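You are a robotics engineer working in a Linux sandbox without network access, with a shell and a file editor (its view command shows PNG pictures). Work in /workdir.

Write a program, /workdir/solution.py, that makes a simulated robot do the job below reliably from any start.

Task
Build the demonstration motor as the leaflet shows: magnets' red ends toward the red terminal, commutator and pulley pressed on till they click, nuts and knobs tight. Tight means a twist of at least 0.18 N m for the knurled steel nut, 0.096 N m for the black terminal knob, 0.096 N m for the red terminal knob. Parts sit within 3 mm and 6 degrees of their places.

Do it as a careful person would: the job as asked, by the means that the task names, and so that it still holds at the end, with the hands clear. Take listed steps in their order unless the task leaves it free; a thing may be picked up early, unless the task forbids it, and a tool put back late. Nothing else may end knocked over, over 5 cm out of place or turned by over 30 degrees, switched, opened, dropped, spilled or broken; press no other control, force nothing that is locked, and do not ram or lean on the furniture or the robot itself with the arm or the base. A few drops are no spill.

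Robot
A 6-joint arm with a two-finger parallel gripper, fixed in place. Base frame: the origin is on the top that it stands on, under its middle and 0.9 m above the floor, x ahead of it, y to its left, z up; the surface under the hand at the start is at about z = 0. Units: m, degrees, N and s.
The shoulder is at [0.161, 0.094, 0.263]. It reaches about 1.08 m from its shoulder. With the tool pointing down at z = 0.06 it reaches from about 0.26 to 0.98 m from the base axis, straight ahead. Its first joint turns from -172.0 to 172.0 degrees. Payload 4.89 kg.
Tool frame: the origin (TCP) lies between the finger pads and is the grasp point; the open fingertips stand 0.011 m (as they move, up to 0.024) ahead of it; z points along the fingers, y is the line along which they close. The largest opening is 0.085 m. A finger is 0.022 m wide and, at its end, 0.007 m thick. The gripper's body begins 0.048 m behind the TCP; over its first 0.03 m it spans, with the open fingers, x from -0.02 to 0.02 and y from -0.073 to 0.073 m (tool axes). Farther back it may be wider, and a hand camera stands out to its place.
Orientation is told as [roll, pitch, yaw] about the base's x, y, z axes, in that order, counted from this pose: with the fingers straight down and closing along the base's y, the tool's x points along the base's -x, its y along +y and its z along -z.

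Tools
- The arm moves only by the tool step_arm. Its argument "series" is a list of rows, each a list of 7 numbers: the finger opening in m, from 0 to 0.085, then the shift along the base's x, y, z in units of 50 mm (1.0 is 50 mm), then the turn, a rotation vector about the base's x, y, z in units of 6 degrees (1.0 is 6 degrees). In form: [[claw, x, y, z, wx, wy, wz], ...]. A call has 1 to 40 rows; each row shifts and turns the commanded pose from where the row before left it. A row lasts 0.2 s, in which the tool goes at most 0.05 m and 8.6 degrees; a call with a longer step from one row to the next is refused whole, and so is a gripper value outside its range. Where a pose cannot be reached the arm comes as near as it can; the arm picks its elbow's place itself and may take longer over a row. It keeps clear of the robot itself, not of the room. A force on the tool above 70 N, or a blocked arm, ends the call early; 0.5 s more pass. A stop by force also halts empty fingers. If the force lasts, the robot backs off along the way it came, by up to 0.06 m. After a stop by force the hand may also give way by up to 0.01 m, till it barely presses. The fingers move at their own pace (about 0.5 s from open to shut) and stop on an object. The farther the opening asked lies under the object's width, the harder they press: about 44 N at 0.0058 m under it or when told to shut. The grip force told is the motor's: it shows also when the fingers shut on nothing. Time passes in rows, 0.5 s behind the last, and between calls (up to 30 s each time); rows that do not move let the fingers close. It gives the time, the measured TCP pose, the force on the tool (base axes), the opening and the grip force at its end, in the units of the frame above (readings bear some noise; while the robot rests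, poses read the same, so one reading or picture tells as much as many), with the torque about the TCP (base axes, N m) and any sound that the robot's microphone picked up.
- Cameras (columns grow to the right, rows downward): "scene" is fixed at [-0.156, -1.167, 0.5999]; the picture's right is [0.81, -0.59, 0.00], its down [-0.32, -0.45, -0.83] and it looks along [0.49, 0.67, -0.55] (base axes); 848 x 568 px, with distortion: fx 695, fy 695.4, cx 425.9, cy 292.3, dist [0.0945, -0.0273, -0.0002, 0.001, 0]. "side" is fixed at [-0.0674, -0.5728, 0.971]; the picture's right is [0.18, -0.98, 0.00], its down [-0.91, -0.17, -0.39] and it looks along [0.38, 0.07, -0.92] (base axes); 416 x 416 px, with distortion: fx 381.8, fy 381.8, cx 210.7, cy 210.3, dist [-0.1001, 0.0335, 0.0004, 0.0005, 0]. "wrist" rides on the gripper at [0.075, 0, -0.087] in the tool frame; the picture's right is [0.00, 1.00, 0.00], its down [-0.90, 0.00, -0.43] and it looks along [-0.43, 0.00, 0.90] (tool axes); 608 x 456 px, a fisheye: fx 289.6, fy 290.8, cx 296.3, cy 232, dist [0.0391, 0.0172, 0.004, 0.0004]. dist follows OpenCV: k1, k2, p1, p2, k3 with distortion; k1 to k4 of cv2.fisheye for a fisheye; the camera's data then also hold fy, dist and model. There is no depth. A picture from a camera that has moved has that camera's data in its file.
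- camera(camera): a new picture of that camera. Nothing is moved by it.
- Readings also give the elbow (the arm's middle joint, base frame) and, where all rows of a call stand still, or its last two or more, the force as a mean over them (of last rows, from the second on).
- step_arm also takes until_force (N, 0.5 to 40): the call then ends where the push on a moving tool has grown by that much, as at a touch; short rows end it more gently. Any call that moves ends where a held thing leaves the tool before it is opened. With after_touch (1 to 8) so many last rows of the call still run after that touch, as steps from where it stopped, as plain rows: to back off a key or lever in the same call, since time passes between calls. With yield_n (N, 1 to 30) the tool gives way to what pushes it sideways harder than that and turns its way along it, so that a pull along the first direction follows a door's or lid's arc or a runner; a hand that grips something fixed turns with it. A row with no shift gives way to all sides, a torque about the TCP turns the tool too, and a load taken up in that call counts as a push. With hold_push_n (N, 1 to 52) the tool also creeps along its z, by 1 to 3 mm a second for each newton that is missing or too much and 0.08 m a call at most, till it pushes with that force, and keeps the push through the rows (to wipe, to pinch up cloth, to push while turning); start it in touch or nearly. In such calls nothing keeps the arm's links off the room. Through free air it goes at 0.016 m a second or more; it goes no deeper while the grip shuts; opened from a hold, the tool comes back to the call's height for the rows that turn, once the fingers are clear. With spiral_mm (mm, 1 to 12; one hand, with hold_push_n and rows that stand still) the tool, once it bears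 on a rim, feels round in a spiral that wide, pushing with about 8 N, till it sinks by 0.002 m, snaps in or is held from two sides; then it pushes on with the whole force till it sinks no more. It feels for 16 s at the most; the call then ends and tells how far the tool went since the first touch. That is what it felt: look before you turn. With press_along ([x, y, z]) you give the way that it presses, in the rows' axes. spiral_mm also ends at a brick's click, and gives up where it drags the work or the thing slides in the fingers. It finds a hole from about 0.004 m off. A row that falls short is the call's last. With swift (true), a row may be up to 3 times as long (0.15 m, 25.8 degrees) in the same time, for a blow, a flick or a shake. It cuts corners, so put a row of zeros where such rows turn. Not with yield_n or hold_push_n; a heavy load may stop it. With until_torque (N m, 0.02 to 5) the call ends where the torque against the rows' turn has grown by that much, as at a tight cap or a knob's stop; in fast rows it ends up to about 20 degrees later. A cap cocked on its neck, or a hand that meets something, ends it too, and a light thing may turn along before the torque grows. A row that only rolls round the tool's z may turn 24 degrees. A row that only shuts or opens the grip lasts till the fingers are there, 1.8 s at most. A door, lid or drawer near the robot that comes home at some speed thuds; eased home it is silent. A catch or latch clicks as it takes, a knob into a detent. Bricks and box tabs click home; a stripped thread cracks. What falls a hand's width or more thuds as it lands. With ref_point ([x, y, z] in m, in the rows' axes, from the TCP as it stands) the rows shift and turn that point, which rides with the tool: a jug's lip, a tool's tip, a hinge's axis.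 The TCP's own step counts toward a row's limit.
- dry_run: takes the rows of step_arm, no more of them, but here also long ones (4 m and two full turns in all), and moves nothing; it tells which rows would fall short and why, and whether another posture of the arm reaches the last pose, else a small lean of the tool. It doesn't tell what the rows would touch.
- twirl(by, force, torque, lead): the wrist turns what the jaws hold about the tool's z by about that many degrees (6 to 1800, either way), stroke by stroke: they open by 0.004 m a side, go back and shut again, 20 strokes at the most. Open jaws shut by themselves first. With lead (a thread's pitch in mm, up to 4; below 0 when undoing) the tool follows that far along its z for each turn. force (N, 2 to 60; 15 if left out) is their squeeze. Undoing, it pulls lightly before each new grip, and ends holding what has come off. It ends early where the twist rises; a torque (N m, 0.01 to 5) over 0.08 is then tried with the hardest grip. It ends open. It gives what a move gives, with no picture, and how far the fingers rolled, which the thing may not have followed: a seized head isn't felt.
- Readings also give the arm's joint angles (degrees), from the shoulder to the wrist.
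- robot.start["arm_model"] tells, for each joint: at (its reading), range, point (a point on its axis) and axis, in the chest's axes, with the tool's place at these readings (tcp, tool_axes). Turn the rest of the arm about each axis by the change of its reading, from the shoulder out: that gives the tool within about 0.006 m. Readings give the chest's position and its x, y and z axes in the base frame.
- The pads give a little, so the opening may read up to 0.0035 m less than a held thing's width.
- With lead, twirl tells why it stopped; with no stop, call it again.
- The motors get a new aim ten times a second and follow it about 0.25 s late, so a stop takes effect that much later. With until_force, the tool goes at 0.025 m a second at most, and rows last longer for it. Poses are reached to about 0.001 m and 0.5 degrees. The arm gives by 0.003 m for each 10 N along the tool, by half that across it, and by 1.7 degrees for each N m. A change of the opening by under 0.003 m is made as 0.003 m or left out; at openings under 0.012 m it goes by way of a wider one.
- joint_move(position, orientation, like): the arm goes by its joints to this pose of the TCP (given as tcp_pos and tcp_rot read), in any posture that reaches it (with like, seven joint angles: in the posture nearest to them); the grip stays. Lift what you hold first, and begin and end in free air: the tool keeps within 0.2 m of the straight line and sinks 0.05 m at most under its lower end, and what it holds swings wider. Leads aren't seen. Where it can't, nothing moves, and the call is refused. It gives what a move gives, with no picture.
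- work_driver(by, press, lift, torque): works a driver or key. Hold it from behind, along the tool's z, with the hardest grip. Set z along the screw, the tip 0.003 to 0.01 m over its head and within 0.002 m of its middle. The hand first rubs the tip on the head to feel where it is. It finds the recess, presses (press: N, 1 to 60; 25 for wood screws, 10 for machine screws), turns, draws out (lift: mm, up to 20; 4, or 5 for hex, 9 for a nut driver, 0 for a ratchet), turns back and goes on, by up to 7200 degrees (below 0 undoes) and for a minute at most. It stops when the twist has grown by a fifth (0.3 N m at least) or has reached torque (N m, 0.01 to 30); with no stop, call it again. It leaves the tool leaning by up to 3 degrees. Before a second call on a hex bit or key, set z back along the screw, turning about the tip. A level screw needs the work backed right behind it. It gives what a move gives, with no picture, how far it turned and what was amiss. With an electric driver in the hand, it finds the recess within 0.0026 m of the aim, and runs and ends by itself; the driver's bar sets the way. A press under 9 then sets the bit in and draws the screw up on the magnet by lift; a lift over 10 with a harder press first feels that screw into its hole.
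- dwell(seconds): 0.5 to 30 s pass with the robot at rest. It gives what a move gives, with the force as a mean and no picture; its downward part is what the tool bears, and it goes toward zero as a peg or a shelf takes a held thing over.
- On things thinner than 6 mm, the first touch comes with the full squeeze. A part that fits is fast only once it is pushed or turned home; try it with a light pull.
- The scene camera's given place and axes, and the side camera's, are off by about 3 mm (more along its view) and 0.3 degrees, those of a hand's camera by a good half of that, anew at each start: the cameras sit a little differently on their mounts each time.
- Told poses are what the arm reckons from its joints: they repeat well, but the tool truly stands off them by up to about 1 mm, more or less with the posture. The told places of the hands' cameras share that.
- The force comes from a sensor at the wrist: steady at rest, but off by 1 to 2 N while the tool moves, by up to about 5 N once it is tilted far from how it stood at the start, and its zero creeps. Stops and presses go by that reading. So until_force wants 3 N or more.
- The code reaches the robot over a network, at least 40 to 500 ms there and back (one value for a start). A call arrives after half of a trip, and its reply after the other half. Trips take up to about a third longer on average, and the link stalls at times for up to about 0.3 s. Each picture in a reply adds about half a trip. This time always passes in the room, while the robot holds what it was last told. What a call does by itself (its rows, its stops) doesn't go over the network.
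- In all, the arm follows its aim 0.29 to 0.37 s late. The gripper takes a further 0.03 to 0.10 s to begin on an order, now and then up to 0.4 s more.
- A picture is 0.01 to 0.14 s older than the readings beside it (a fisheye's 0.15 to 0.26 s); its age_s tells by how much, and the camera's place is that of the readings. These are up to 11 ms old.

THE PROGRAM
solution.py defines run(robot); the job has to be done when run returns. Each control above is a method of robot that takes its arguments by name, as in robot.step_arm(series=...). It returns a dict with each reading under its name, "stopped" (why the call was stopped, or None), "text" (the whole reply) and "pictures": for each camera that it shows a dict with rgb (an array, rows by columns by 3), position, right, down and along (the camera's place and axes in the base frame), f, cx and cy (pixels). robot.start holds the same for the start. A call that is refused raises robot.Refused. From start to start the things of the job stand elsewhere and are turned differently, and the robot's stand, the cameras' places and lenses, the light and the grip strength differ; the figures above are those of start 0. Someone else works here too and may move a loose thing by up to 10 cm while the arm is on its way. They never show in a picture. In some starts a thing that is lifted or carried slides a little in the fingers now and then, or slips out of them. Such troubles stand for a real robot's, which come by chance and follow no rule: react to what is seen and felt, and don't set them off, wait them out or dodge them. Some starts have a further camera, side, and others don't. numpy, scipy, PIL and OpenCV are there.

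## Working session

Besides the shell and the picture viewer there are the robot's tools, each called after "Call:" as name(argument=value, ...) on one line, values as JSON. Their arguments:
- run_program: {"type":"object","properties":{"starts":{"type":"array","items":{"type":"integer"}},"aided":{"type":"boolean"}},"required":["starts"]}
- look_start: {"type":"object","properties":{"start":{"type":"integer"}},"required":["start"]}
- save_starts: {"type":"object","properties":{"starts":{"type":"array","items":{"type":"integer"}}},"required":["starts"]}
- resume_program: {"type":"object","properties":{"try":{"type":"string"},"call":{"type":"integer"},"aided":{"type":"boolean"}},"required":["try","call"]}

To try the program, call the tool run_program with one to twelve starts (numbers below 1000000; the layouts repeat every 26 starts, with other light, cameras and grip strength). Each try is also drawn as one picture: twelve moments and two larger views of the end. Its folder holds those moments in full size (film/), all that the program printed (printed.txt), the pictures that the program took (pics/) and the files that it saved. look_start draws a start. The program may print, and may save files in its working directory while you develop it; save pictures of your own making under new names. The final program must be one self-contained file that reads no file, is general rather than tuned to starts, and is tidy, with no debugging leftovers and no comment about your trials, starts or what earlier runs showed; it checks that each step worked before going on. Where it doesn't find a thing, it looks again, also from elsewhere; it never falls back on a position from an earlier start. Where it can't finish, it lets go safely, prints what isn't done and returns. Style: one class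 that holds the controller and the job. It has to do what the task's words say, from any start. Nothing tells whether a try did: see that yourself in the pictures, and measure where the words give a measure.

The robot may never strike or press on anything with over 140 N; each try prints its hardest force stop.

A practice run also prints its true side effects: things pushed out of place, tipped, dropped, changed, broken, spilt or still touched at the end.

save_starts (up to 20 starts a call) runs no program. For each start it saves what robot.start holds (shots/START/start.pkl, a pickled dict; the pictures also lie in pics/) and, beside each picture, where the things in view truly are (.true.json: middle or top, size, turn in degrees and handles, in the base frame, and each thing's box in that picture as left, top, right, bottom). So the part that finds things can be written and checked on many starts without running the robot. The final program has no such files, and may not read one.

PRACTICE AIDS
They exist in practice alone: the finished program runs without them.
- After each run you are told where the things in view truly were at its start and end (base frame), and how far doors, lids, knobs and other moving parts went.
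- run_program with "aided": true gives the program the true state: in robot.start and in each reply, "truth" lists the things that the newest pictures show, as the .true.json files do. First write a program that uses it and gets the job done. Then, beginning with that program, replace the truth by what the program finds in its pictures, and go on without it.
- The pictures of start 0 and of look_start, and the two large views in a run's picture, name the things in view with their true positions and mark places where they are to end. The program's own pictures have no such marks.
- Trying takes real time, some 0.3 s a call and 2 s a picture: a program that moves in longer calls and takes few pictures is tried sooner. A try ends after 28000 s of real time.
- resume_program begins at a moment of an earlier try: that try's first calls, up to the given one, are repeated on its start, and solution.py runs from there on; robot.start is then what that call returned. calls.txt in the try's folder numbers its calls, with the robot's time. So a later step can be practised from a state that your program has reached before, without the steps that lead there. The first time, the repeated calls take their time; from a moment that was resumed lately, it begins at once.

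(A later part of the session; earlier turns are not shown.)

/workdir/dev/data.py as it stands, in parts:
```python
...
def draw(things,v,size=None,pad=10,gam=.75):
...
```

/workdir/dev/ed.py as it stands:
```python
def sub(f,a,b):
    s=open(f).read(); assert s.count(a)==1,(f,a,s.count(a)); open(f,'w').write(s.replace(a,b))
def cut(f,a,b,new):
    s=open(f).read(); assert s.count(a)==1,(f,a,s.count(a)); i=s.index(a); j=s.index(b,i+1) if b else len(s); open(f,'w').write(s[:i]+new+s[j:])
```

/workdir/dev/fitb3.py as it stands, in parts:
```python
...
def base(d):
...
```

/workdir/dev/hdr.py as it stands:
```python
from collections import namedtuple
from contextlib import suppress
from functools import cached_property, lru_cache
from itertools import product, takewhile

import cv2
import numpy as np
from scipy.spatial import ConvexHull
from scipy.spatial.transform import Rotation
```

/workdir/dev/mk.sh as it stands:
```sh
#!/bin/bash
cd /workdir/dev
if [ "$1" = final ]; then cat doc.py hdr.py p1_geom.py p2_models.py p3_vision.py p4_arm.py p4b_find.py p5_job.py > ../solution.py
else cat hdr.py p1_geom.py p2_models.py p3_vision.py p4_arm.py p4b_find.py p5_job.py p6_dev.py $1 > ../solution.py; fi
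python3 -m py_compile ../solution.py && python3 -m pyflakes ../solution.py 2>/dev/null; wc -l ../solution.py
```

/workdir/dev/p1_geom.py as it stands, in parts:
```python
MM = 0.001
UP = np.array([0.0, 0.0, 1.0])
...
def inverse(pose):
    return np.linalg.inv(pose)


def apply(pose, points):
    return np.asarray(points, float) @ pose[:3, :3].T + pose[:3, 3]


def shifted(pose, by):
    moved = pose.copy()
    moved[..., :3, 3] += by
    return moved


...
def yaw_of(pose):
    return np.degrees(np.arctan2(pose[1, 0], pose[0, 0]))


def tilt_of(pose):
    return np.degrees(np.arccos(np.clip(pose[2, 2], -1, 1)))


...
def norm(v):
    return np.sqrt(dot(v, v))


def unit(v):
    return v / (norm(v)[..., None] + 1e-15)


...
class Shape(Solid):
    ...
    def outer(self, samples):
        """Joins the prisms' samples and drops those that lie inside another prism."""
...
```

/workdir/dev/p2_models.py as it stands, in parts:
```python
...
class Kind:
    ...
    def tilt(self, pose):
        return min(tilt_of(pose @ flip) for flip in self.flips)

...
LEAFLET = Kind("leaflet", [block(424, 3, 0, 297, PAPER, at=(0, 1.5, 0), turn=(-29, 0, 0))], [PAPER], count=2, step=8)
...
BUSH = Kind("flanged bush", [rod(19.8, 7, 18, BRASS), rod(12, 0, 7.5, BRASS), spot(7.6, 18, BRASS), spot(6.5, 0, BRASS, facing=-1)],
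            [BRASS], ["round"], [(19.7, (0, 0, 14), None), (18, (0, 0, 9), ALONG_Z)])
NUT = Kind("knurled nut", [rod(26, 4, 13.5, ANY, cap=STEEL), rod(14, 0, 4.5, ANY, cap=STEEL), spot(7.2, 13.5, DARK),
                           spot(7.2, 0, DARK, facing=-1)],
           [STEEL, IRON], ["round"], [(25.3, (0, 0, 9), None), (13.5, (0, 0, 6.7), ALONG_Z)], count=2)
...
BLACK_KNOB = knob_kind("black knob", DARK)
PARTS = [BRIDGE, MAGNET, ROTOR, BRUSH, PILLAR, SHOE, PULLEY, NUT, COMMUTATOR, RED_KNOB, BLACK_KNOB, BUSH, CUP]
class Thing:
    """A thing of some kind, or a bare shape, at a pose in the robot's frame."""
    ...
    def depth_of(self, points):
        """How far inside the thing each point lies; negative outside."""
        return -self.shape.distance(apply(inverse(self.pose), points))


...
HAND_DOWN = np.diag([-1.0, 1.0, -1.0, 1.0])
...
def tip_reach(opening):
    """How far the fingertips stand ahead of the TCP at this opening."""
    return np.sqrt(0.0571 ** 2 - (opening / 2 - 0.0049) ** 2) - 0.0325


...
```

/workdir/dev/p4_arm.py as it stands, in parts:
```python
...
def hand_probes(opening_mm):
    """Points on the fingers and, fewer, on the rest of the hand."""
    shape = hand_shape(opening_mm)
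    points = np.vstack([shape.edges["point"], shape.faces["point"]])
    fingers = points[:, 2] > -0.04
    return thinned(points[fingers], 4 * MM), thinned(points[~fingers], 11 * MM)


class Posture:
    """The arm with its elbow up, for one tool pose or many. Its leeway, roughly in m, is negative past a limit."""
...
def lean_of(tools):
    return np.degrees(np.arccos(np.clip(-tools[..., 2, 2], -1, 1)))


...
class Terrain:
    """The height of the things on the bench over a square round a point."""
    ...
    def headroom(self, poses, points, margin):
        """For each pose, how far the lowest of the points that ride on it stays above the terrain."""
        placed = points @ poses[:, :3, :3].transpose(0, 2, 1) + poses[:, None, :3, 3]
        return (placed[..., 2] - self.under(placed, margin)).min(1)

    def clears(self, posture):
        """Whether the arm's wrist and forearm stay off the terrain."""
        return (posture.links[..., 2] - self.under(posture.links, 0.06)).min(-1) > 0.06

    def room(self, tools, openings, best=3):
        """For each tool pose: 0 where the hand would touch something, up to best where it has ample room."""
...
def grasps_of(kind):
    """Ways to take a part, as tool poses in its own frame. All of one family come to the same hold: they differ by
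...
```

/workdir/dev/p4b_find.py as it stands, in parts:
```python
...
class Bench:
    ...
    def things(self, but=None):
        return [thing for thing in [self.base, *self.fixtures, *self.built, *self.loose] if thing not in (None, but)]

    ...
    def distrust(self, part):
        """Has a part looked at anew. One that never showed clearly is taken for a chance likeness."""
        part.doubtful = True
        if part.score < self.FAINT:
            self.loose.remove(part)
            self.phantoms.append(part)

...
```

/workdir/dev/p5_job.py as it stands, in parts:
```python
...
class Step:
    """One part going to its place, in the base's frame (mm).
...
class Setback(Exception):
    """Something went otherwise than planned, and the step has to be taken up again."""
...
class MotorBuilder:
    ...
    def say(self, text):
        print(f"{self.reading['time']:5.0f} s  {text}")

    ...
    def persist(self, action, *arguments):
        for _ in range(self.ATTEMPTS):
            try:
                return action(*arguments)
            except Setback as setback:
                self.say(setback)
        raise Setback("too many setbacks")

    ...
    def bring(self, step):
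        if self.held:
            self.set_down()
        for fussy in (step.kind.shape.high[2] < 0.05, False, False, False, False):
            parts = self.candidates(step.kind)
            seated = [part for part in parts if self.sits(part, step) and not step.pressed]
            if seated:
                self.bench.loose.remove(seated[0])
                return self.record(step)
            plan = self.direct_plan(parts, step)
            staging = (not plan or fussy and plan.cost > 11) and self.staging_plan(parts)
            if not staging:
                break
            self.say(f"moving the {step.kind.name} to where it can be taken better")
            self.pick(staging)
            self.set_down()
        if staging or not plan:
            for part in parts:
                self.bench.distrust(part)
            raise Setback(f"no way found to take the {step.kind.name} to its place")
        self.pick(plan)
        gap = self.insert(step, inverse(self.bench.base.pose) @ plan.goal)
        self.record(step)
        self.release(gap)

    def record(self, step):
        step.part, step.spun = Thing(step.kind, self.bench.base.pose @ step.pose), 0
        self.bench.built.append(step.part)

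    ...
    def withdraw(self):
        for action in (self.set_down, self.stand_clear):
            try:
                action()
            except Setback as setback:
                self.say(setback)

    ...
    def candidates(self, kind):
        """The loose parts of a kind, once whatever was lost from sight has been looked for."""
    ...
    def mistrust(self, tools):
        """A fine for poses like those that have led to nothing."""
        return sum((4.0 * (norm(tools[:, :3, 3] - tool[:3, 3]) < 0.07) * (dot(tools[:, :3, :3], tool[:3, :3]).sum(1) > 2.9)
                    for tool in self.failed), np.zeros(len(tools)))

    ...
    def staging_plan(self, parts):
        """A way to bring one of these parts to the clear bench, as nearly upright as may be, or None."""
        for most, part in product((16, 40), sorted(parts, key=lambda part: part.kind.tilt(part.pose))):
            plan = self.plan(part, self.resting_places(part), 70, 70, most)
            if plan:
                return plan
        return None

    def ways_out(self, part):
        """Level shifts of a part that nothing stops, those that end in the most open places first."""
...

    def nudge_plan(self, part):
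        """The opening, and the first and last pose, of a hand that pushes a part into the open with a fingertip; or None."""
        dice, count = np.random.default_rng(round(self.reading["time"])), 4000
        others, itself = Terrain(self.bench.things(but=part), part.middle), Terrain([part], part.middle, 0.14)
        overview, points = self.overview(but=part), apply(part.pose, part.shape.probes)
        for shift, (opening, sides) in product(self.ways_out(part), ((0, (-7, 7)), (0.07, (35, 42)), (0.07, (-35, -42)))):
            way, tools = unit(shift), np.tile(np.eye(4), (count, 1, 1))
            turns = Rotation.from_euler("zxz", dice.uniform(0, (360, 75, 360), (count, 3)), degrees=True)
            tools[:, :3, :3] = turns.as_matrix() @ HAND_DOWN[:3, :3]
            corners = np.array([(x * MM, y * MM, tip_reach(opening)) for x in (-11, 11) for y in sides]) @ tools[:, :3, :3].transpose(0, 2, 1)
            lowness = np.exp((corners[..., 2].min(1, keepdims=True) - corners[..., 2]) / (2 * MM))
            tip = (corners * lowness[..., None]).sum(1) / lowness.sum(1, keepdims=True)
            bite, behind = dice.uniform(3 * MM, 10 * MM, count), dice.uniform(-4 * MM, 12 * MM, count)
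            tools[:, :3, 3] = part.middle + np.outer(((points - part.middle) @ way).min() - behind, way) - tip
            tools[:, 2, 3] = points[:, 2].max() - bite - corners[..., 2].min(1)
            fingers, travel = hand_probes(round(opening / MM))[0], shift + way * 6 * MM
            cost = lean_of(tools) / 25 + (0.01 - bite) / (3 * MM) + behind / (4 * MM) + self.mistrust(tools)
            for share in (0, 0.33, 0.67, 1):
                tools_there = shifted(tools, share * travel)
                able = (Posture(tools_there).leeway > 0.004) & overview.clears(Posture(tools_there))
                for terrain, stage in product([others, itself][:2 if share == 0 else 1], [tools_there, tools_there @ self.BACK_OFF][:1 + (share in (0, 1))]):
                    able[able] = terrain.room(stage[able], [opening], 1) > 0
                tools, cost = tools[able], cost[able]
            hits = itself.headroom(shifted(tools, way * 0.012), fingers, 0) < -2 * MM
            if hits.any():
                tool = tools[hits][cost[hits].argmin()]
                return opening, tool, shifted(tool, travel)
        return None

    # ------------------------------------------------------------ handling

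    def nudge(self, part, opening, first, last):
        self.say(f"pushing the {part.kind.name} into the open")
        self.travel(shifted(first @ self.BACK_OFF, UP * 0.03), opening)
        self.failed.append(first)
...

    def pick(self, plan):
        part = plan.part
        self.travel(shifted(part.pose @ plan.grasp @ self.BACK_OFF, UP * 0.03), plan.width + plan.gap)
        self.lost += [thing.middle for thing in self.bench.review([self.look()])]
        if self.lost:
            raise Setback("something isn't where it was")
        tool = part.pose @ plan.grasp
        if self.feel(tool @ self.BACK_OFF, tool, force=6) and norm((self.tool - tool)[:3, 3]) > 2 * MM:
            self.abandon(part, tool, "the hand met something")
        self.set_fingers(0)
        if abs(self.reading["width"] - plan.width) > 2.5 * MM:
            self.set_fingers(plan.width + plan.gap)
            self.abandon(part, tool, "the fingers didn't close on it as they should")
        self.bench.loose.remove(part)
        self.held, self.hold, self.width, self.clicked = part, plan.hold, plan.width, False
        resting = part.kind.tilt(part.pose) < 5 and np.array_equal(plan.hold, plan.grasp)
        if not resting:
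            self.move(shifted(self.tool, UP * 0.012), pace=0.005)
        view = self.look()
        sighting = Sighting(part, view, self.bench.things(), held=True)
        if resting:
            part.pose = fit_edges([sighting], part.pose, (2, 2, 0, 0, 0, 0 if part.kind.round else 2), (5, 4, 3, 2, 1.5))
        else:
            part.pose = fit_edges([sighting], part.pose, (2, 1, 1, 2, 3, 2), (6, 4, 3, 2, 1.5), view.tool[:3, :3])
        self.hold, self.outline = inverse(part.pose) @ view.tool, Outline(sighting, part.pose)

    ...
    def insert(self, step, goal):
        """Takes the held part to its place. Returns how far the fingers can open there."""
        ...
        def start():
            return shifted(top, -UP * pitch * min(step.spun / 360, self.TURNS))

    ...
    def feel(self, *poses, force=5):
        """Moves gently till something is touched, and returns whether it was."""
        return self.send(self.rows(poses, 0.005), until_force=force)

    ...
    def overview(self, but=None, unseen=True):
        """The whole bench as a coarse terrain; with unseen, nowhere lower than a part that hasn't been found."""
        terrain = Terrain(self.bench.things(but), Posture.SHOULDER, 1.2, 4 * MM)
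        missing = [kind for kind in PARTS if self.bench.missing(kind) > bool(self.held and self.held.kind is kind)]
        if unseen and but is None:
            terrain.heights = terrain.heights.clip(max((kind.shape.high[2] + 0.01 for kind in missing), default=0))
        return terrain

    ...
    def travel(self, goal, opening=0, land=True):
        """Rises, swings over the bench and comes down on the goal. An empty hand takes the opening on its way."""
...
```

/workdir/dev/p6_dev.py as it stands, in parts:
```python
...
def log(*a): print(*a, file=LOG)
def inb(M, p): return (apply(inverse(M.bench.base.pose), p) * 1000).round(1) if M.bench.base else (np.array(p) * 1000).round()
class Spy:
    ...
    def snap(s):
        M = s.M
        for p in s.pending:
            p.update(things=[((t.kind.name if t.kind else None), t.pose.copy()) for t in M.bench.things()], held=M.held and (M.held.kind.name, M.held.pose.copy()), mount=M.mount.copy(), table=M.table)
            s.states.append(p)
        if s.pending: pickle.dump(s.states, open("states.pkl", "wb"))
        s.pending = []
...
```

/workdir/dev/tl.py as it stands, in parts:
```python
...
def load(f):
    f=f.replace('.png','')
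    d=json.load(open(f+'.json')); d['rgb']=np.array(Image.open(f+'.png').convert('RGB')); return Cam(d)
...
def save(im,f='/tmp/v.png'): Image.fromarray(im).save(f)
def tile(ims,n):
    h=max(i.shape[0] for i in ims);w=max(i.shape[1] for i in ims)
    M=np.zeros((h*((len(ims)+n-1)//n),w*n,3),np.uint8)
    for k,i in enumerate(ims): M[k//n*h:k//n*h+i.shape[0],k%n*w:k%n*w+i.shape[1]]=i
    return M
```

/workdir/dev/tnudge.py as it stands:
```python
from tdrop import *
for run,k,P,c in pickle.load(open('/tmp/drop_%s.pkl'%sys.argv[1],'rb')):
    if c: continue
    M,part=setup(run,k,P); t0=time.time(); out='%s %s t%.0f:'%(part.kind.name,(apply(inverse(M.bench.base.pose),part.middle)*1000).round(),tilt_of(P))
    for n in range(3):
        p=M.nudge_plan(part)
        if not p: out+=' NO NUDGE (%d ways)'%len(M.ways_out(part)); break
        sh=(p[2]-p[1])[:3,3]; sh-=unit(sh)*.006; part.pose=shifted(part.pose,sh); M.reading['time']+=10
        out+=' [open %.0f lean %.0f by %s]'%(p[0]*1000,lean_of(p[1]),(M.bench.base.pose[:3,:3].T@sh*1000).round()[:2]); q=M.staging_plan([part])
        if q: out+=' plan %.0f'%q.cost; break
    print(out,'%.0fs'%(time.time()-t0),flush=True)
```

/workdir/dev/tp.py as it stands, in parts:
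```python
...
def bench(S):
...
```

View /workdir/runs/031_start15/pics/000_scene.png

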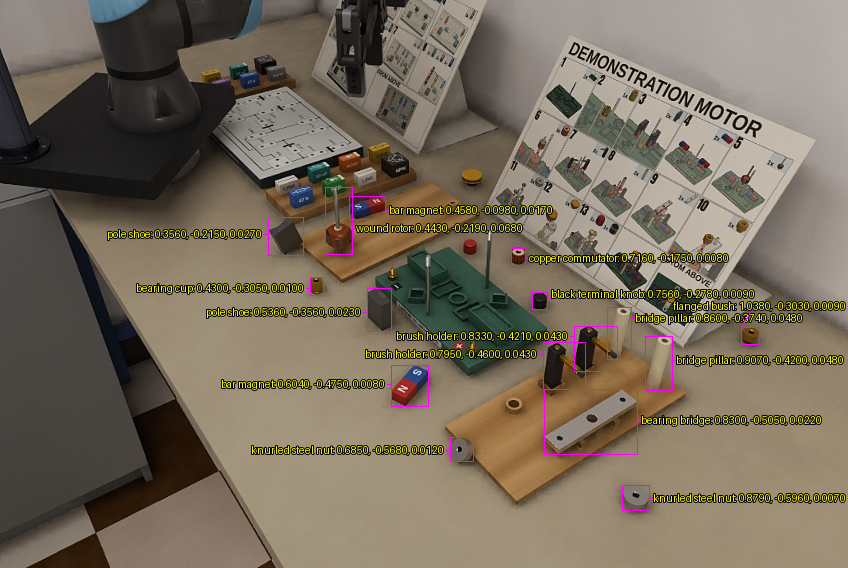

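```bash
cd /workdir/dev; cat tf.py | head -30; python3 - <<'EOF'
from tp import *
b,V=bench(41)
print(len(V))
ims=[]
for v in V:
    print((apply(inverse(b.base.pose),v.eye)*1000).round())
sel=sorted(V,key=lambda v:norm(v.eye-apply(b.base.pose,(.25,.25,.2))))[:4]
ims=[cv2.resize(draw([t for t in b.fixtures if t.kind is LEAFLET],v),(760,570)) for v in sel]
save(tile(ims,2))
EOF
```

```text
from data import *
R=pickle.load(open('cal.pkl','rb'))
def load_views(S):
    _,V=views(S); c=R[S]
    for v in V: v.mount(c['mount']); v.balance(c['table'])
    return c['B'],V
def best_views(V,p,n):
    return sorted([v for v in V if v.sees(p)],key=lambda v:norm(v.eye-p))[:n]
if __name__=='__main__':
  out_all={}
  for S in STARTS[:int(sys.argv[1])]:
    B,V=load_views(S); t0=time.time(); out=[]
    things=[Thing(BASE.shape,B,BASE)]; line=''
    for kinds,z in (((PLAIN_TRAY,FITTED_TRAY),.009),)*2+(((RACK,),.018),)+(((LEAFLET,),0),)*2:
        sw=Sweep(V,B,(-.9,-.35),(.55,.5),.005,[z]); ter=Terrain(things,B[:3,3],1.0,.004)
        sc,at=sw.footprint(kinds[0],ter.under(sw.points,.01)==0); res=[]
        for kind in kinds:
            for yaw in (0,180):
                pose=at@flat(yaw=yaw)@frame(-kind.shape.middle*[1,1,0]); t=Thing(kind.shape,pose,kind); pts=apply(pose,kind.shape.few_faces['point'])
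                vs=sorted(V,key=lambda v:-(v.sees(pts)/norm(pts-v.eye)).sum())[:4]
                sg=[Sighting(t,v,things) for v in vs]; t.pose=fit_edges(sg,pose,(5,5,0,0,0,1.5),(6,4,3,2)); l=sum(s.match(t.pose) for s in sg); res.append((l[1]-.4*l[0],t,likeness(sg,t.pose)))
        res.sort(key=lambda r:-r[0]); l,t,lk=res[0]; things.append(t); q=inverse(B)@t.pose
        line+=' | %s %.2f (%.0f %.0f %.0f) %.2f d%.0f'%(t.kind.name[:6],sc,*(q[:2,3]*1000),yaw_of(q),lk[0],l-res[1][0])
    print(S,line,'%.1f'%(time.time()-t0)); out_all[S]=[(t.kind.name,t.pose) for t in things]
  pickle.dump(out_all,open('furn.pkl','wb'))
13
[  -2. -143.  346.]
[ -1. -52. 256.]
[-77. -19. 256.]
[ 71. -31. 256.]
[-121. -212.  277.]
[  80. -233.  276.]
[ 243. -233.  276.]
[ 197. -109.  276.]
[165.  12. 276.]
[129.  17. 276.]
[-51.  27. 276.]
[-202.  -62.  276.]
[-241.   47.  276.]
```

View /tmp/v.png

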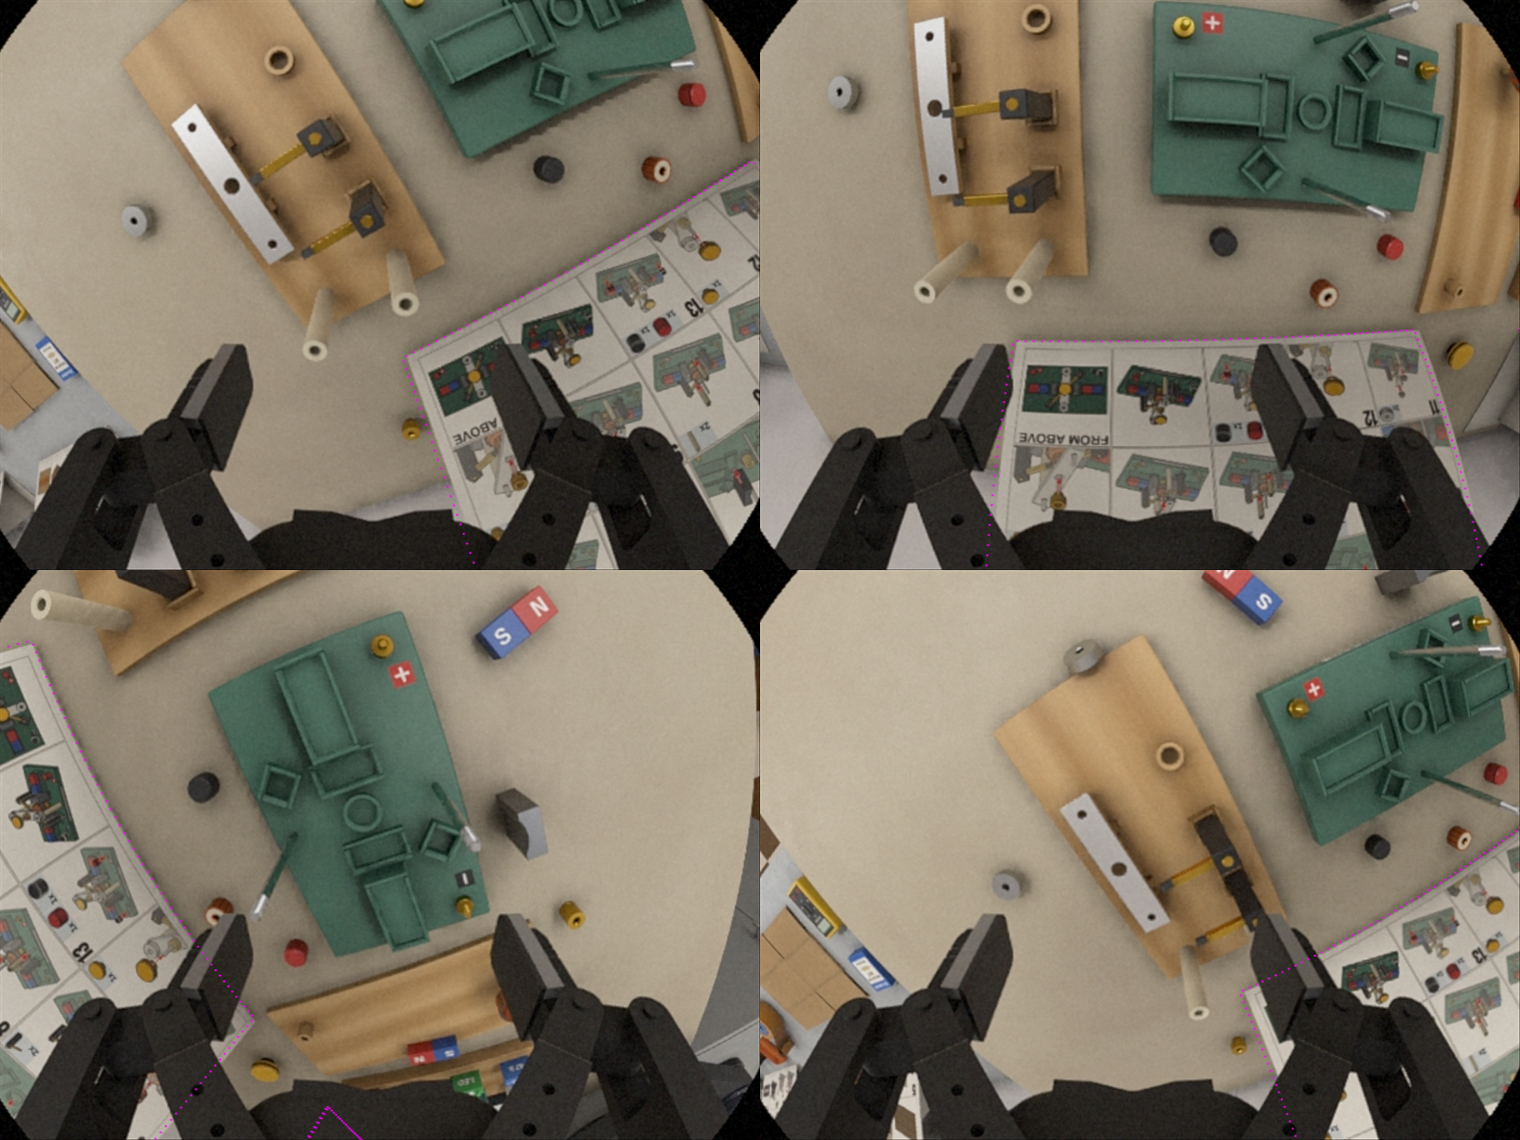

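```bash
cd /workdir/dev; python3 tplan.py 41 40 2>&1 | tail -5; cat x4.py
```

```text
Traceback (most recent call last):
  File "/workdir/dev/tplan.py", line 12, in <module>
    try: p=M.staging_plan(parts); tag='STAGE(t%.0f>%.0f)'%(st.kind.tilt(p.part.pose),st.kind.tilt(p.goal))
                                                                        ^^^^^^
AttributeError: 'NoneType' object has no attribute 'part'
def tr(M, step):
    M.look(); r = M.robot.r.camera(camera="wrist"); T = r["truth"]; T = T["things"] if isinstance(T, dict) else T
    p = step.part.middle; t = min(T, key=lambda t: norm(np.array(t["centre"]) - p))
    return "%s yaw %s z %s" % (t["name"][-4:], t["yaw"], t["centre"][2])
def screw(self, step):
    width, pitch = step.kind.pinches[0][0], step.thread / self.TURNS
    top, stroke = self.free_stroke(step)
    start = lambda: shifted(top, -UP * pitch * min(step.spun / 360, self.TURNS))
    self.travel(start() @ self.BACK_OFF, width + 0.01); self.feel(start(), force=6); self.move(start())
    print(step.name, "stroke", stroke, tr(self, step))
    while (free := min(stroke, 360 * (self.TURNS - 0.6) - step.spun)) > 20:
        self.opening = width - 3 * MM
        stiff = self.send(self.still(1) + self.roll_rows(-free, pitch), until_torque=0.8 * step.twist)
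        step.spun = 360 * (self.TURNS - 0.6) if stiff else step.spun + free
        self.roll_back(top, width)
    print(" spun", stiff, tr(self, step))
    for f in ([1.7, 1.7, 2.3, 3, 4] if "second" in step.name else [1, 1.3, 1.7, 2.3, 3, 4]):
        for _ in range(6):
            self.move(start())
            self.reading = self.robot.twirl(by=min(stroke, 160), force=15, torque=f * step.twist, lead=pitch / MM)
            step.spun, why = step.spun + min(stroke, 160), self.reading["stopped"] or ""
            txt = [l for l in self.reading["text"].split("\n") if "roll" in l or "heard" in l]
            self.roll_back(top, width)
            print("  x%.1f" % f, why[:90], str(txt)[:120], tr(self, step))
            if why: break
    self.opening = width + 0.01
    self.move(self.tool @ self.BACK_OFF); b = yaw_of(self.bench.base.pose); self.locate_base([self.look()]); print(" base turned %.1f" % (yaw_of(self.bench.base.pose) - b))
MotorBuilder.screw_down = screw
def run(robot):
    spy = Spy(robot); M = spy.M = MotorBuilder(spy)
    M.steps = [s for s in M.steps if s.kind in (PILLAR, BRIDGE, NUT, BLACK_KNOB)]
    for s in M.steps:
        if s.kind is BRIDGE: s.on_shaft = False; s.rim = 0.0235
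    try: M.build()
    except Exception: log(traceback.format_exc()); print(traceback.format_exc()[-900:])
    spy.snap()
```

```bash
cd /workdir/dev; python3 - <<'EOF'
from ed import *
sub('tplan.py',"""            try: p=M.staging_plan(parts); tag='STAGE(t%.0f>%.0f)'%(st.kind.tilt(p.part.pose),st.kind.tilt(p.goal))
            except Setback: pass""","""            p=M.staging_plan(parts); tag=p and 'STAGE(t%.0f>%.0f)'%(st.kind.tilt(p.part.pose),st.kind.tilt(p.goal))""")
EOF
python3 tplan.py 41 2>&1 | tail -5
```

```text
41 53s g cup 1.8 l0/0 g12 3.0s;  shoe 2.6 l0/0 g12 3.3s;  shoe STAGE(t18>0)2.3 l18/0 g12 7.4s; agnet 1.9 l0/0 g12 2.8s; agnet 1.9 l0/0 g12 0.4s; rotor 0.8 l0/0 g12 10.0s; tator 4.1 l7/8 g12 2.2s; older 4.0 l8/8 g12 1.5s; older 3.7 l8/8 g12 0.2s; illar 2.4 l0/0 g12 7.6s; illar 4.7 l15/15 g12 2.5s; ridge 5.0 l8/8 g12 2.7s; flanged bush NO PLAN; t nut 9.5 l23/22 g12 1.2s stroke 330; second nut MISSING; ulley 0.8 l0/0 g12 2.6s;  knob 1.5 l0/0 g12 2.8s stroke 105;  knob 1.7 l0/0 g12 2.0s stroke 130
```

```bash
cd /workdir/dev; cat > t19.py <<'EOF'
from tp import *
KN={k.name:k for k in PARTS}
class R: pass
S=41
b,V=bench(S); b.loose=[Thing(KN[n],p) for n,p in pickle.load(open('/tmp/loose%d.pkl'%S,'rb'))]
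r=R(); r.start=pickle.load(open('/workdir/shots/%d/start.pkl'%(S%26),'rb')); M=MotorBuilder(r); M.bench=b
for st in M.steps[:12]:
    b.loose.remove(next(p for p in b.loose if p.kind is st.kind)); M.record(st)
part=next(p for p in b.loose if p.kind is BUSH)
if __name__=='__main__':
    print(apply(inverse(b.base.pose),part.middle)*1000, tilt_of(part.pose))
    g=grasps_of(BUSH); tools=part.pose@g.tool; P=Posture(tools); backed=tools@M.BACK_OFF
    lee=np.minimum(P.leeway,Posture(shifted(backed,UP*.03)).leeway); ov=M.overview(but=part); ter=Terrain(b.things(but=part),part.middle)
    ok=(lean_of(tools)<80)&(lee>.002); print(len(tools),ok.sum(),(ok&ov.clears(P)).sum())
    idx=np.flatnonzero(ok&(g.width>.019)); pr=np.vstack(hand_probes(24))
    leaf=[t for t in b.fixtures if t.kind is LEAFLET][0]
    res=[]
    for i in idx:
        p=apply(tools[i],pr); d=-leaf.depth_of(p).max(); res.append((d,p[:,2].min(),ter.headroom(tools[i][None],pr,0)[0],lean_of(tools[i]),yaw_of(inverse(b.base.pose)@tools[i]),lee[i],ov.clears(Posture(tools[i]))))
    for x in sorted(res,key=lambda x:-min(x[2],.01)-x[0]*.01)[:25]: print(np.array(x)*[1000,1000,1000,1,1,1000,1])
    t0=time.time(); p=M.nudge_plan(part); print(p and (p[0],lean_of(p[1]),b.base.pose[:3,:3].T@(p[2]-p[1])[:3,3]*1000),time.time()-t0)
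EOF
python3 t19.py
```

```text
[273.13 288.54   8.92] 0.0
16632 633 84
[  -0.82  -15.56  -87.56   60.   -110.18   12.27    0.  ]
[ -1.09   7.84 -87.56  60.    69.82  12.27   0.  ]
[  -1.3   -12.59  -89.66   60.   -110.18   10.97    0.  ]
[ -1.33  10.81 -89.66  60.    69.82  10.97   0.  ]
[  -1.     -5.89  -91.41   52.5  -110.18   17.25    0.  ]
[ -1.1    0.15 -91.41  52.5   69.82  17.25   0.  ]
[ -0.56   8.08 -92.18  52.5   69.82  14.55   0.  ]
[  -0.88    2.05  -92.18   52.5  -110.18   14.55    0.  ]
[  -0.81   -2.53  -92.95   52.5  -110.18   15.27    0.  ]
[ -0.94   3.51 -92.95  52.5   69.82  15.27   0.  ]
[ -1.3   10.65 -94.65  52.5   69.82  12.79   0.  ]
[  -1.37    4.61  -94.65   52.5  -110.18   12.79    0.  ]
[  -0.96  -24.22  -94.96   60.   -110.18   13.7     0.  ]
[ -1.21  -0.82 -94.96  60.    69.82  13.7    0.  ]
[ -1.34   2.29 -95.73  52.5   69.82  13.97   0.  ]
[  -1.35   -3.75  -95.73   52.5  -110.18   13.97    0.  ]
[  -1.34  -20.39  -96.89   60.   -110.18   12.3     0.  ]
[ -1.41   3.01 -96.89  60.    69.82  12.3    0.  ]
[ -0.71   1.01 -97.3   60.    69.82   9.49   0.  ]
[  -1.21  -22.39  -97.3    60.   -110.18    9.49    0.  ]
[ -1.13   4.19 -97.41  45.    69.82  11.21   1.  ]
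[  -1.46    4.19  -97.41   45.   -110.18   11.21    1.  ]
[  -1.3     2.78  -97.7    37.5  -110.18    4.36    1.  ]
[ -1.5    2.78 -97.7   37.5   69.82   4.36   1.  ]
[  -1.2     8.43  -98.01   45.   -110.18    9.85    1.  ]
None 2.174253225326538
```

```bash
cd /workdir/dev; cat > /tmp/e.py <<'EOF'
import sys; sys.path.insert(0,'/workdir/dev')
from ed import *
f='/workdir/dev/p5_job.py'
cut(f,'''    def nudge_plan(self, part):''','''    def pick(self, plan):''','''    def nudge_plan(self, part):
        """The opening, and the first and last pose, of a hand that pushes a part into the open; or None."""
        others, itself = Terrain(self.bench.things(but=part), part.middle), Terrain([part], part.middle, 0.14)
        overview, dice = self.overview(but=part), np.random.default_rng(round(self.reading["time"]))
        for shift, (opening, side) in product(self.ways_out(part), ((0, 0), (0.07, 1), (0.07, -1))):
            way = unit(shift)
            tools, stroke = pushes(part, way, opening, side, dice), shift + way * 6 * MM
            for share in (0, 0.33, 0.67, 1):
                posture = Posture(shifted(tools, share * stroke))
                tools = tools[(posture.leeway > 0.004) & overview.clears(posture)]
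                for terrain, offset in product([others] if share else [others, itself], (np.eye(4), self.BACK_OFF)):
                    tools = tools[terrain.room(shifted(tools, share * stroke) @ offset, [opening], 1) > 0]
            tools = tools[itself.headroom(shifted(tools, way * 0.012), hand_probes(round(opening / MM))[0], 0) < -2 * MM]
            if len(tools):
                tool = tools[self.mistrust(tools).argmin()]
                return opening, tool, shifted(tool, stroke)
        return None

    # ------------------------------------------------------------ handling

    def nudge(self, part):
        """Pushes a part that the fingers can't get round into the open with a fingertip, if there is a way."""
        plan = self.nudge_plan(part)
        if plan:
            opening, first, last = plan
            self.say(f"pushing the {part.kind.name} into the open")
            self.travel(shifted(first @ self.BACK_OFF, UP * 0.03), opening)
            self.failed.append(first)
            if not self.feel(first @ self.BACK_OFF, first):
                self.feel(last)
                part.pose = shifted(part.pose, (self.tool - first)[:3, 3] * [0.7, 0.7, 0])
            self.feel(self.tool @ self.BACK_OFF, force=15)

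''')
sub(f,'''            for part in parts:
                self.bench.distrust(part)
            raise Setback(f"no way found''','''            for part in parts:
                if part.awkward and not staging:
                    self.nudge(part)
                self.bench.distrust(part)
            raise Setback(f"no way found''')
g='/workdir/dev/p4_arm.py'
s=open(g).read()
s+='''

def pushes(part, way, opening, side, dice, count=4000):
    """Tool poses drawn at random, the better ones first, that have a fingertip behind a part, ready to push it one way.
    side: which finger pushes; 0 for both, shut."""
    tools = np.tile(np.eye(4), (count, 1, 1))
    turns = Rotation.from_euler("zxz", dice.uniform(0, (360, 75, 360), (count, 3)), degrees=True)
    tools[:, :3, :3] = turns.as_matrix() @ HAND_DOWN[:3, :3]
    faces = side * (opening / 2 + np.array([0, 7 * MM])) if side else (-7 * MM, 7 * MM)
    corners = [(x, y, tip_reach(opening)) for x in (-11 * MM, 11 * MM) for y in faces] @ tools[:, :3, :3].transpose(0, 2, 1)
    lowest = corners[..., 2].min(1)
    lowness = np.exp((lowest[:, None] - corners[..., 2]) / (2 * MM))
    tips = (corners * lowness[..., None]).sum(1) / lowness.sum(1)[:, None]
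    points = apply(part.pose, part.shape.probes)
    bite, behind = dice.uniform(3 * MM, 10 * MM, count), dice.uniform(-4 * MM, 12 * MM, count)
    tools[:, :3, 3] = part.middle + np.outer(((points - part.middle) @ way).min() - behind, way) - tips
    tools[:, 2, 3] = points[:, 2].max() - bite - lowest
    return tools[np.argsort(lean_of(tools) / 25 - bite / (3 * MM) + behind / (4 * MM))]
'''
open(g,'w').write(s)
EOF
python3 /tmp/e.py; grep -n "score\|doubtful" p5_job.py p4b_find.py p2_models.py | grep -v "scores\|g.score\|guess.score\|best.score"; ls /tmp/drop_*
```

```text
p5_job.py:269:            for part in [part for part in self.bench.loose if part.kind is kind and part.doubtful]:
p5_job.py:284:            thing.doubtful = False
p5_job.py:661:        part.doubtful = True
p4b_find.py:157:Guess = namedtuple("Guess", "score thing")
p4b_find.py:307:        part.doubtful = True
p4b_find.py:308:        if part.score < self.FAINT:
p2_models.py:158:        self.pose, self.doubtful, self.score = pose, False, 1.0
/tmp/drop_030_start11.pkl
/tmp/drop_030_start16.pkl
```

```bash
cd /workdir/dev; python3 - <<'EOF'
from ed import *
sub('p5_job.py','''                if part.awkward and not staging:
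                    self.nudge(part)
                self.bench.distrust(part)
''','''                self.bench.distrust(part)
                if not staging and part in self.bench.loose:
                    self.nudge(part)
''')
EOF
(python3 tnudge.py 030_start11 > /tmp/n1.txt 2>&1 &  python3 tnudge.py 030_start16 > /tmp/n2.txt 2>&1; wait); cat /tmp/n1.txt /tmp/n2.txt
```

```text
commutator [  4. -24.  28.] t0: NO NUDGE (14 ways) 8s
brush holder [-46.  36.  47.] t90: [open 70 lean 40 by [-31.  18.]] plan 3 14s
flanged bush [-19.  32.  29.] t0: [open 70 lean 66 by [ 2. -8.]] NO NUDGE (16 ways) 17s
knurled nut [-68. -37.  33.] t90: [open 0 lean 31 by [-12. -46.]] plan 12 4s
knurled nut [77. 31. 27.] t0: [open 70 lean 51 by [48.  0.]] plan 1 8s
knurled nut [-11. -32.  33.] t90: NO NUDGE (13 ways) 7s
black knob [  2. -33.  29.] t0: NO NUDGE (15 ways) 7s
black knob [ 64. -34.  30.] t90: [open 0 lean 27 by [-10.  -6.]] plan 16 5s
commutator [  3. -25.  31.] t90: [open 70 lean 53 by [8. 2.]] NO NUDGE (11 ways) 14s
commutator [-54. -29.  28.] t0: [open 70 lean 28 by [-36.  -0.]] plan 6 4s
brush holder [-35.  54.  47.] t90: [open 0 lean 71 by [-17.  17.]] plan 12 3s
flanged bush [84. 25. 29.] t180: [open 70 lean 16 by [42. 11.]] plan 11 7s
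knurled nut [-46.  33.  27.] t0: [open 0 lean 52 by [15.  4.]] [open 0 lean 54 by [ 4. -7.]] [open 0 lean 47 by [8. 0.]] 20s
pulley [-36.  33.  34.] t49: [open 0 lean 4 by [8. 0.]] [open 0 lean 46 by [8. 0.]] NO NUDGE (6 ways) 17s
black knob [ -1. -34.  29.] t0: NO NUDGE (15 ways) 7s
black knob [-44.  34.  30.] t90: [open 70 lean 49 by [-44.  -0.]] plan 5 5s
black knob [-45.  38.  30.] t90: [open 70 lean 40 by [-42.  24.]] plan 8 5s
```

```bash
cd /workdir/dev; cat > x5.py <<'EOF'
def run(robot):
    spy = Spy(robot); M = spy.M = MotorBuilder(spy)
    try:
        M.persist(M.take_stock)
        for st in (Step("k", BLACK_KNOB, (-62, 36, 20), [26]), Step("n", NUT, (80, 36, 20), [26]), Step("b", BUSH, (45, -42, 20), [26])):
            try:
                M.persist(M.carry_out, st)
                part = st.part; M.bench.built.remove(part); M.bench.loose.append(part); before = part.middle; b0 = M.bench.base.pose.copy()
                p = M.nudge_plan(part)
                if not p: print("no nudge", st.kind.name); continue
                print(st.kind.name, "open", p[0], "lean %.0f" % lean_of(p[1]), "stroke", M.bench.base.pose[:3, :3].T @ (p[2] - p[1])[:3, 3] * 1000)
                M.nudge(part); guess = part.middle; M.bench.distrust(part)
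                now = min(M.candidates(st.kind), key=lambda t: norm(t.middle - guess))
                print("  from", inb(M, before), "guess", inb(M, guess), "found", inb(M, now.middle), "tilt %.0f" % tilt_of(now.pose), "base moved", (M.bench.base.pose - b0)[:3, 3] * 1000)
                now.kind = now.kind
            except Setback as e: print("setback", e)
        M.withdraw()
    except Exception: log(traceback.format_exc()); print(traceback.format_exc()[-900:])
    spy.snap()
EOF
./mk.sh x5.py
```

```text
2222 ../solution.py
```

Call:
run_program(starts=[1,2,3,8])

```text
start 1: the program ran to its end; ended at 279 s after 115 calls; force stops 0; side effects: none; picture: runs/032_start1/film.png
truly, at the start (base frame, m): bearing cup middle [0.026, -0.511, 0.01], turned -115.0 degrees; wound rotor middle [0.475, -0.359, 0.059], turned -78.0 degrees; pole shoe middle [0.206, -0.468, 0.032], turned 63.0 degrees; bar magnet middle [0.325, -0.341, 0.016], turned 75.0 degrees; brush holder middle [0.329, -0.818, 0.043], turned 90.0 degrees; bridge pillar middle [0.382, -0.804, 0.048], turned -90.0 degrees; pole shoe middle [0.366, -0.538, 0.023], turned -106.0 degrees; bar magnet middle [0.131, -0.386, 0.017], turned -64.0 degrees; brush holder middle [0.275, -0.818, 0.043], turned 90.0 degrees; bridge pillar middle [0.382, -0.87, 0.048], turned -90.0 degrees; bearing bridge middle [0.267, -0.875, 0.022], turned -90.0 degrees; flanged bush middle [0.021, -0.736, 0.009], turned 107.0 degrees; copper commutator middle [0.128, -0.472, 0.017], turned -160.0 degrees; knurled steel nut middle [0.087, -0.652, 0.007], turned 103.0 degrees; black terminal knob middle [0.363, -0.591, 0.009], turned 77.0 degrees; knurled steel nut middle [0.002, -0.82, 0.007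], turned 109.0 degrees
truly, at the end (base frame, m): bearing cup middle [0.026, -0.511, 0.01], turned -115.0 degrees; wound rotor middle [0.475, -0.359, 0.059], turned -78.0 degrees; pole shoe middle [0.206, -0.468, 0.032], turned 63.0 degrees; bar magnet middle [0.325, -0.341, 0.016], turned 75.0 degrees; brush holder middle [0.329, -0.818, 0.043], turned 90.0 degrees; bridge pillar middle [0.382, -0.804, 0.048], turned -90.0 degrees; pole shoe middle [0.366, -0.538, 0.023], turned -106.0 degrees; bar magnet middle [0.131, -0.386, 0.017], turned -64.0 degrees; brush holder middle [0.275, -0.818, 0.043], turned 90.0 degrees; bridge pillar middle [0.382, -0.87, 0.048], turned -90.0 degrees; bearing bridge middle [0.267, -0.875, 0.022], turned -90.0 degrees; flanged bush middle [0.147, -0.668, 0.01], turned -93.0 degrees; copper commutator middle [0.128, -0.472, 0.017], turned -160.0 degrees; knurled steel nut middle [0.087, -0.652, 0.007], turned 103.0 degrees; black terminal knob middle [0.276, -0.556, 0.029], turned 122.0 degrees; knurled steel nut middle [0.28, -0.737, 0.027], turned 167.0 degrees
black knob open 0 lean 29 stroke [-21.2  21.2   0. ]
117 pushing the black knob into the open
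  from [-62.1  36.3  28.8] guess [-68.8  42.7  28.8] found [-69.2  43.7  27.5] tilt 0 base moved [-0.3 -0.1 -0.3]
knurled nut open 0.07 lean 14 stroke [32.9 19.   0. ]
182 pushing the knurled nut into the open
  from [80.  36.2 27. ] guess [102.9  49.2  27. ] found [111.5  47.6  26.9] tilt 0 base moved [-0.1 -0.  -0.3]
flanged bush open 0 lean 48 stroke [  0. -46.   0.]
242 pushing the flanged bush into the open
  from [ 44.7 -41.6  28.7] guess [ 44.4 -74.   28.7] found [ 43.3 -84.6   9.4] tilt 90 base moved [-0.3 -0.3  0.3]

start 2: the program ran to its end; ended at 273 s after 116 calls; force stops 0; side effects: none; picture: runs/032_start2/film.png
truly, at the start (base frame, m): bearing cup middle [0.375, 0.481, 0.01], turned -171.0 degrees; wound rotor middle [0.051, 0.461, 0.068], turned -20.0 degrees; pole shoe middle [-0.129, 0.589, 0.023], turned -171.0 degrees; bar magnet middle [0.288, 0.393, 0.008], turned -179.0 degrees; brush holder middle [0.327, 0.774, 0.043], turned -136.0 degrees; bridge pillar middle [0.28, 0.803, 0.048], turned 44.0 degrees; pole shoe middle [0.097, 0.628, 0.023], turned -21.0 degrees; bar magnet middle [0.157, 0.662, 0.008], turned 89.0 degrees; brush holder middle [0.364, 0.735, 0.043], turned -136.0 degrees; bridge pillar middle [0.327, 0.849, 0.048], turned 44.0 degrees; bearing bridge middle [0.411, 0.769, 0.022], turned 44.0 degrees; flanged bush middle [0.393, 0.709, 0.018], turned 112.0 degrees; copper commutator middle [0.096, 0.56, 0.008], turned 118.0 degrees; knurled steel nut middle [0.402, 0.904, 0.007], turned 80.0 degrees; black terminal knob middle [0.384, 0.571, 0.009], turned -155.0 degrees; knurled steel nut middle [0.547, 0.598, 0.007], turned 130.0 degrees
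truly, at the end (base frame, m): bearing cup middle [0.375, 0.481, 0.01], turned -171.0 degrees; wound rotor middle [0.051, 0.461, 0.068], turned -20.0 degrees; pole shoe middle [-0.129, 0.589, 0.023], turned -171.0 degrees; bar magnet middle [0.288, 0.393, 0.008], turned -179.0 degrees; brush holder middle [0.327, 0.774, 0.043], turned -136.0 degrees; bridge pillar middle [0.28, 0.803, 0.048], turned 44.0 degrees; pole shoe middle [0.097, 0.628, 0.023], turned -21.0 degrees; bar magnet middle [0.157, 0.662, 0.008], turned 89.0 degrees; brush holder middle [0.364, 0.735, 0.043], turned -136.0 degrees; bridge pillar middle [0.327, 0.849, 0.048], turned 44.0 degrees; bearing bridge middle [0.411, 0.769, 0.022], turned 44.0 degrees; flanged bush middle [0.331, 0.53, 0.01], turned 119.0 degrees; copper commutator middle [0.096, 0.56, 0.008], turned 118.0 degrees; knurled steel nut middle [0.402, 0.904, 0.007], turned 80.0 degrees; black terminal knob middle [0.149, 0.551, 0.029], turned -48.0 degrees; knurled steel nut middle [0.286, 0.676, 0.027], turned 176.0 degrees
black knob open 0.07 lean 35 stroke [-35.3  35.4   0. ]
117 pushing the black knob into the open
  from [-62.1  35.9  28.3] guess [-74.7  48.   28.3] found [-80.2  51.7  27.9] tilt 0 base moved [-0.   0.2  0.1]
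knurled nut open 0.07 lean 19 stroke [29.5 17.   0. ]
180 pushing the knurled nut into the open
  from [79.8 36.1 27.1] guess [100.2  48.4  27.1] found [105.8  43.8  26.8] tilt 0 base moved [ 0.2  0.  -0.3]
flanged bush open 0.07 lean 44 stroke [ -0.1 -46.    0. ]
238 pushing the flanged bush into the open
  from [ 45.4 -42.6  29.4] guess [ 45.6 -73.8  29.4] found [ 34.1 -91.    9.2] tilt 90 base moved [-0.7  0.2 -0.4]

start 3: the program ran to its end; ended at 263 s after 115 calls; force stops 0; side effects: none; picture: runs/032_start3/film.png
truly, at the start (base frame, m): bearing cup middle [0.486, 0.074, 0.019], turned -23.0 degrees; wound rotor middle [0.393, -0.123, 0.068], turned 174.0 degrees; pole shoe middle [0.492, -0.028, 0.032], turned 31.0 degrees; bar magnet middle [0.219, -0.121, 0.008], turned -36.0 degrees; brush holder middle [0.776, -0.24, 0.043], turned 135.0 degrees; bridge pillar middle [0.803, -0.192, 0.048], turned -45.0 degrees; pole shoe middle [0.498, -0.293, 0.023], turned 139.0 degrees; bar magnet middle [0.417, -0.285, 0.008], turned -177.0 degrees; brush holder middle [0.738, -0.278, 0.043], turned 135.0 degrees; bridge pillar middle [0.85, -0.239, 0.048], turned -45.0 degrees; bearing bridge middle [0.772, -0.324, 0.022], turned -45.0 degrees; flanged bush middle [0.675, -0.053, 0.009], turned -170.0 degrees; copper commutator middle [0.596, 0.021, 0.008], turned 76.0 degrees; knurled steel nut middle [0.6, -0.458, 0.007], turned -106.0 degrees; black terminal knob middle [0.513, -0.341, 0.009], turned 130.0 degrees; knurled steel nut middle [0.459, -0.351, 0.007], turned -112.0 degrees
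truly, at the end (base frame, m): bearing cup middle [0.486, 0.074, 0.019], turned -23.0 degrees; wound rotor middle [0.393, -0.123, 0.068], turned 174.0 degrees; pole shoe middle [0.492, -0.028, 0.032], turned 31.0 degrees; bar magnet middle [0.219, -0.121, 0.008], turned -36.0 degrees; brush holder middle [0.776, -0.24, 0.043], turned 135.0 degrees; bridge pillar middle [0.803, -0.192, 0.048], turned -45.0 degrees; pole shoe middle [0.498, -0.293, 0.023], turned 139.0 degrees; bar magnet middle [0.417, -0.285, 0.008], turned -177.0 degrees; brush holder middle [0.738, -0.278, 0.043], turned 135.0 degrees; bridge pillar middle [0.85, -0.239, 0.048], turned -45.0 degrees; bearing bridge middle [0.772, -0.324, 0.022], turned -45.0 degrees; flanged bush middle [0.572, -0.248, 0.029], turned -139.0 degrees; copper commutator middle [0.596, 0.021, 0.008], turned 76.0 degrees; knurled steel nut middle [0.679, -0.214, 0.027], turned 171.0 degrees; black terminal knob middle [0.552, -0.08, 0.029], turned -164.0 degrees; knurled steel nut middle [0.459, -0.351, 0.007], turned -112.0 degrees
black knob open 0.07 lean 7 stroke [-18.4  18.4   0. ]
118 pushing the black knob into the open
  from [-61.8  36.1  28.3] guess [-74.6  48.9  28.3] found [-78.4  51.4  27.8] tilt 0 base moved [-0.3  0.1  0.2]
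knurled nut open 0.07 lean 20 stroke [29.4 17.   0. ]
176 pushing the knurled nut into the open
  from [80.3 35.9 27.2] guess [100.9  47.5  27.2] found [106.5  46.7  26.9] tilt 0 base moved [-0.2  0.2 -0.4]
flanged bush open 0 lean 22 stroke [ 12.7 -12.7   0. ]
233 pushing the flanged bush into the open
  from [ 44.8 -42.   28.7] guess [ 53.9 -50.3  28.7] found [ 54.8 -52.5  28.9] tilt 0 base moved [ 0.1 -0.1  0.3]

start 8: the program ran to its end; ended at 287 s after 117 calls; force stops 0; side effects: none; picture: runs/032_start8/film.png
truly, at the start (base frame, m): bearing cup middle [0.51, -0.385, 0.01], turned 82.0 degrees; wound rotor middle [0.489, -0.119, 0.068], turned 22.0 degrees; pole shoe middle [0.447, -0.391, 0.023], turned -130.0 degrees; bar magnet middle [0.688, -0.153, 0.008], turned -36.0 degrees; brush holder middle [0.829, -0.378, 0.043], turned 135.0 degrees; bridge pillar middle [0.856, -0.33, 0.048], turned -45.0 degrees; pole shoe middle [0.46, -0.259, 0.032], turned -58.0 degrees; bar magnet middle [0.603, 0.093, 0.008], turned 92.0 degrees; brush holder middle [0.791, -0.416, 0.043], turned 135.0 degrees; bridge pillar middle [0.903, -0.377, 0.048], turned -45.0 degrees; bearing bridge middle [0.826, -0.462, 0.022], turned -45.0 degrees; flanged bush middle [0.868, -0.592, 0.009], turned 118.0 degrees; copper commutator middle [0.559, -0.473, 0.008], turned 144.0 degrees; knurled steel nut middle [0.659, -0.483, 0.016], turned -157.0 degrees; black terminal knob middle [0.555, 0.053, 0.009], turned -80.0 degrees; knurled steel nut middle [0.811, -0.604, 0.007], turned 35.0 degrees
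truly, at the end (base frame, m): bearing cup middle [0.51, -0.385, 0.01], turned 82.0 degrees; wound rotor middle [0.489, -0.119, 0.068], turned 22.0 degrees; pole shoe middle [0.447, -0.391, 0.023], turned -130.0 degrees; bar magnet middle [0.688, -0.153, 0.008], turned -36.0 degrees; brush holder middle [0.829, -0.378, 0.043], turned 135.0 degrees; bridge pillar middle [0.856, -0.33, 0.048], turned -45.0 degrees; pole shoe middle [0.46, -0.259, 0.032], turned -58.0 degrees; bar magnet middle [0.603, 0.093, 0.008], turned 92.0 degrees; brush holder middle [0.791, -0.416, 0.043], turned 135.0 degrees; bridge pillar middle [0.903, -0.377, 0.048], turned -45.0 degrees; bearing bridge middle [0.826, -0.462, 0.022], turned -45.0 degrees; flanged bush middle [0.601, -0.406, 0.01], turned 39.0 degrees; copper commutator middle [0.559, -0.473, 0.008], turned 144.0 degrees; knurled steel nut middle [0.727, -0.344, 0.027], turned 134.0 degrees; black terminal knob middle [0.615, -0.199, 0.029], turned -38.0 degrees; knurled steel nut middle [0.811, -0.604, 0.007], turned 35.0 degrees
black knob open 0.07 lean 19 stroke [-35.4  35.3   0. ]
122 pushing the black knob into the open
  from [-61.8  36.   28.9] guess [-87.2  61.   28.9] found [-99.6  61.7  28. ] tilt 0 base moved [-0.1  0.2 -0.4]
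knurled nut open 0 lean 24 stroke [12.1  7.   0. ]
188 pushing the knurled nut into the open
  from [79.7 36.6 27.5] guess [87.6 41.5 27.5] found [82.7 38.3 26.7] tilt 0 base moved [-0.3 -0.8 -0.7]
flanged bush open 0 lean 36 stroke [ 11.9 -44.4   0. ]
251 pushing the flanged bush into the open
  from [ 45.2 -40.4  28.9] guess [ 53.2 -71.6  28.9] found [ 37.4 -94.    8.9] tilt 90 base moved [-1.2 -1.   0.1]
```

```bash
cd /workdir/dev; ./mk.sh
```

```text
2203 ../solution.py
```

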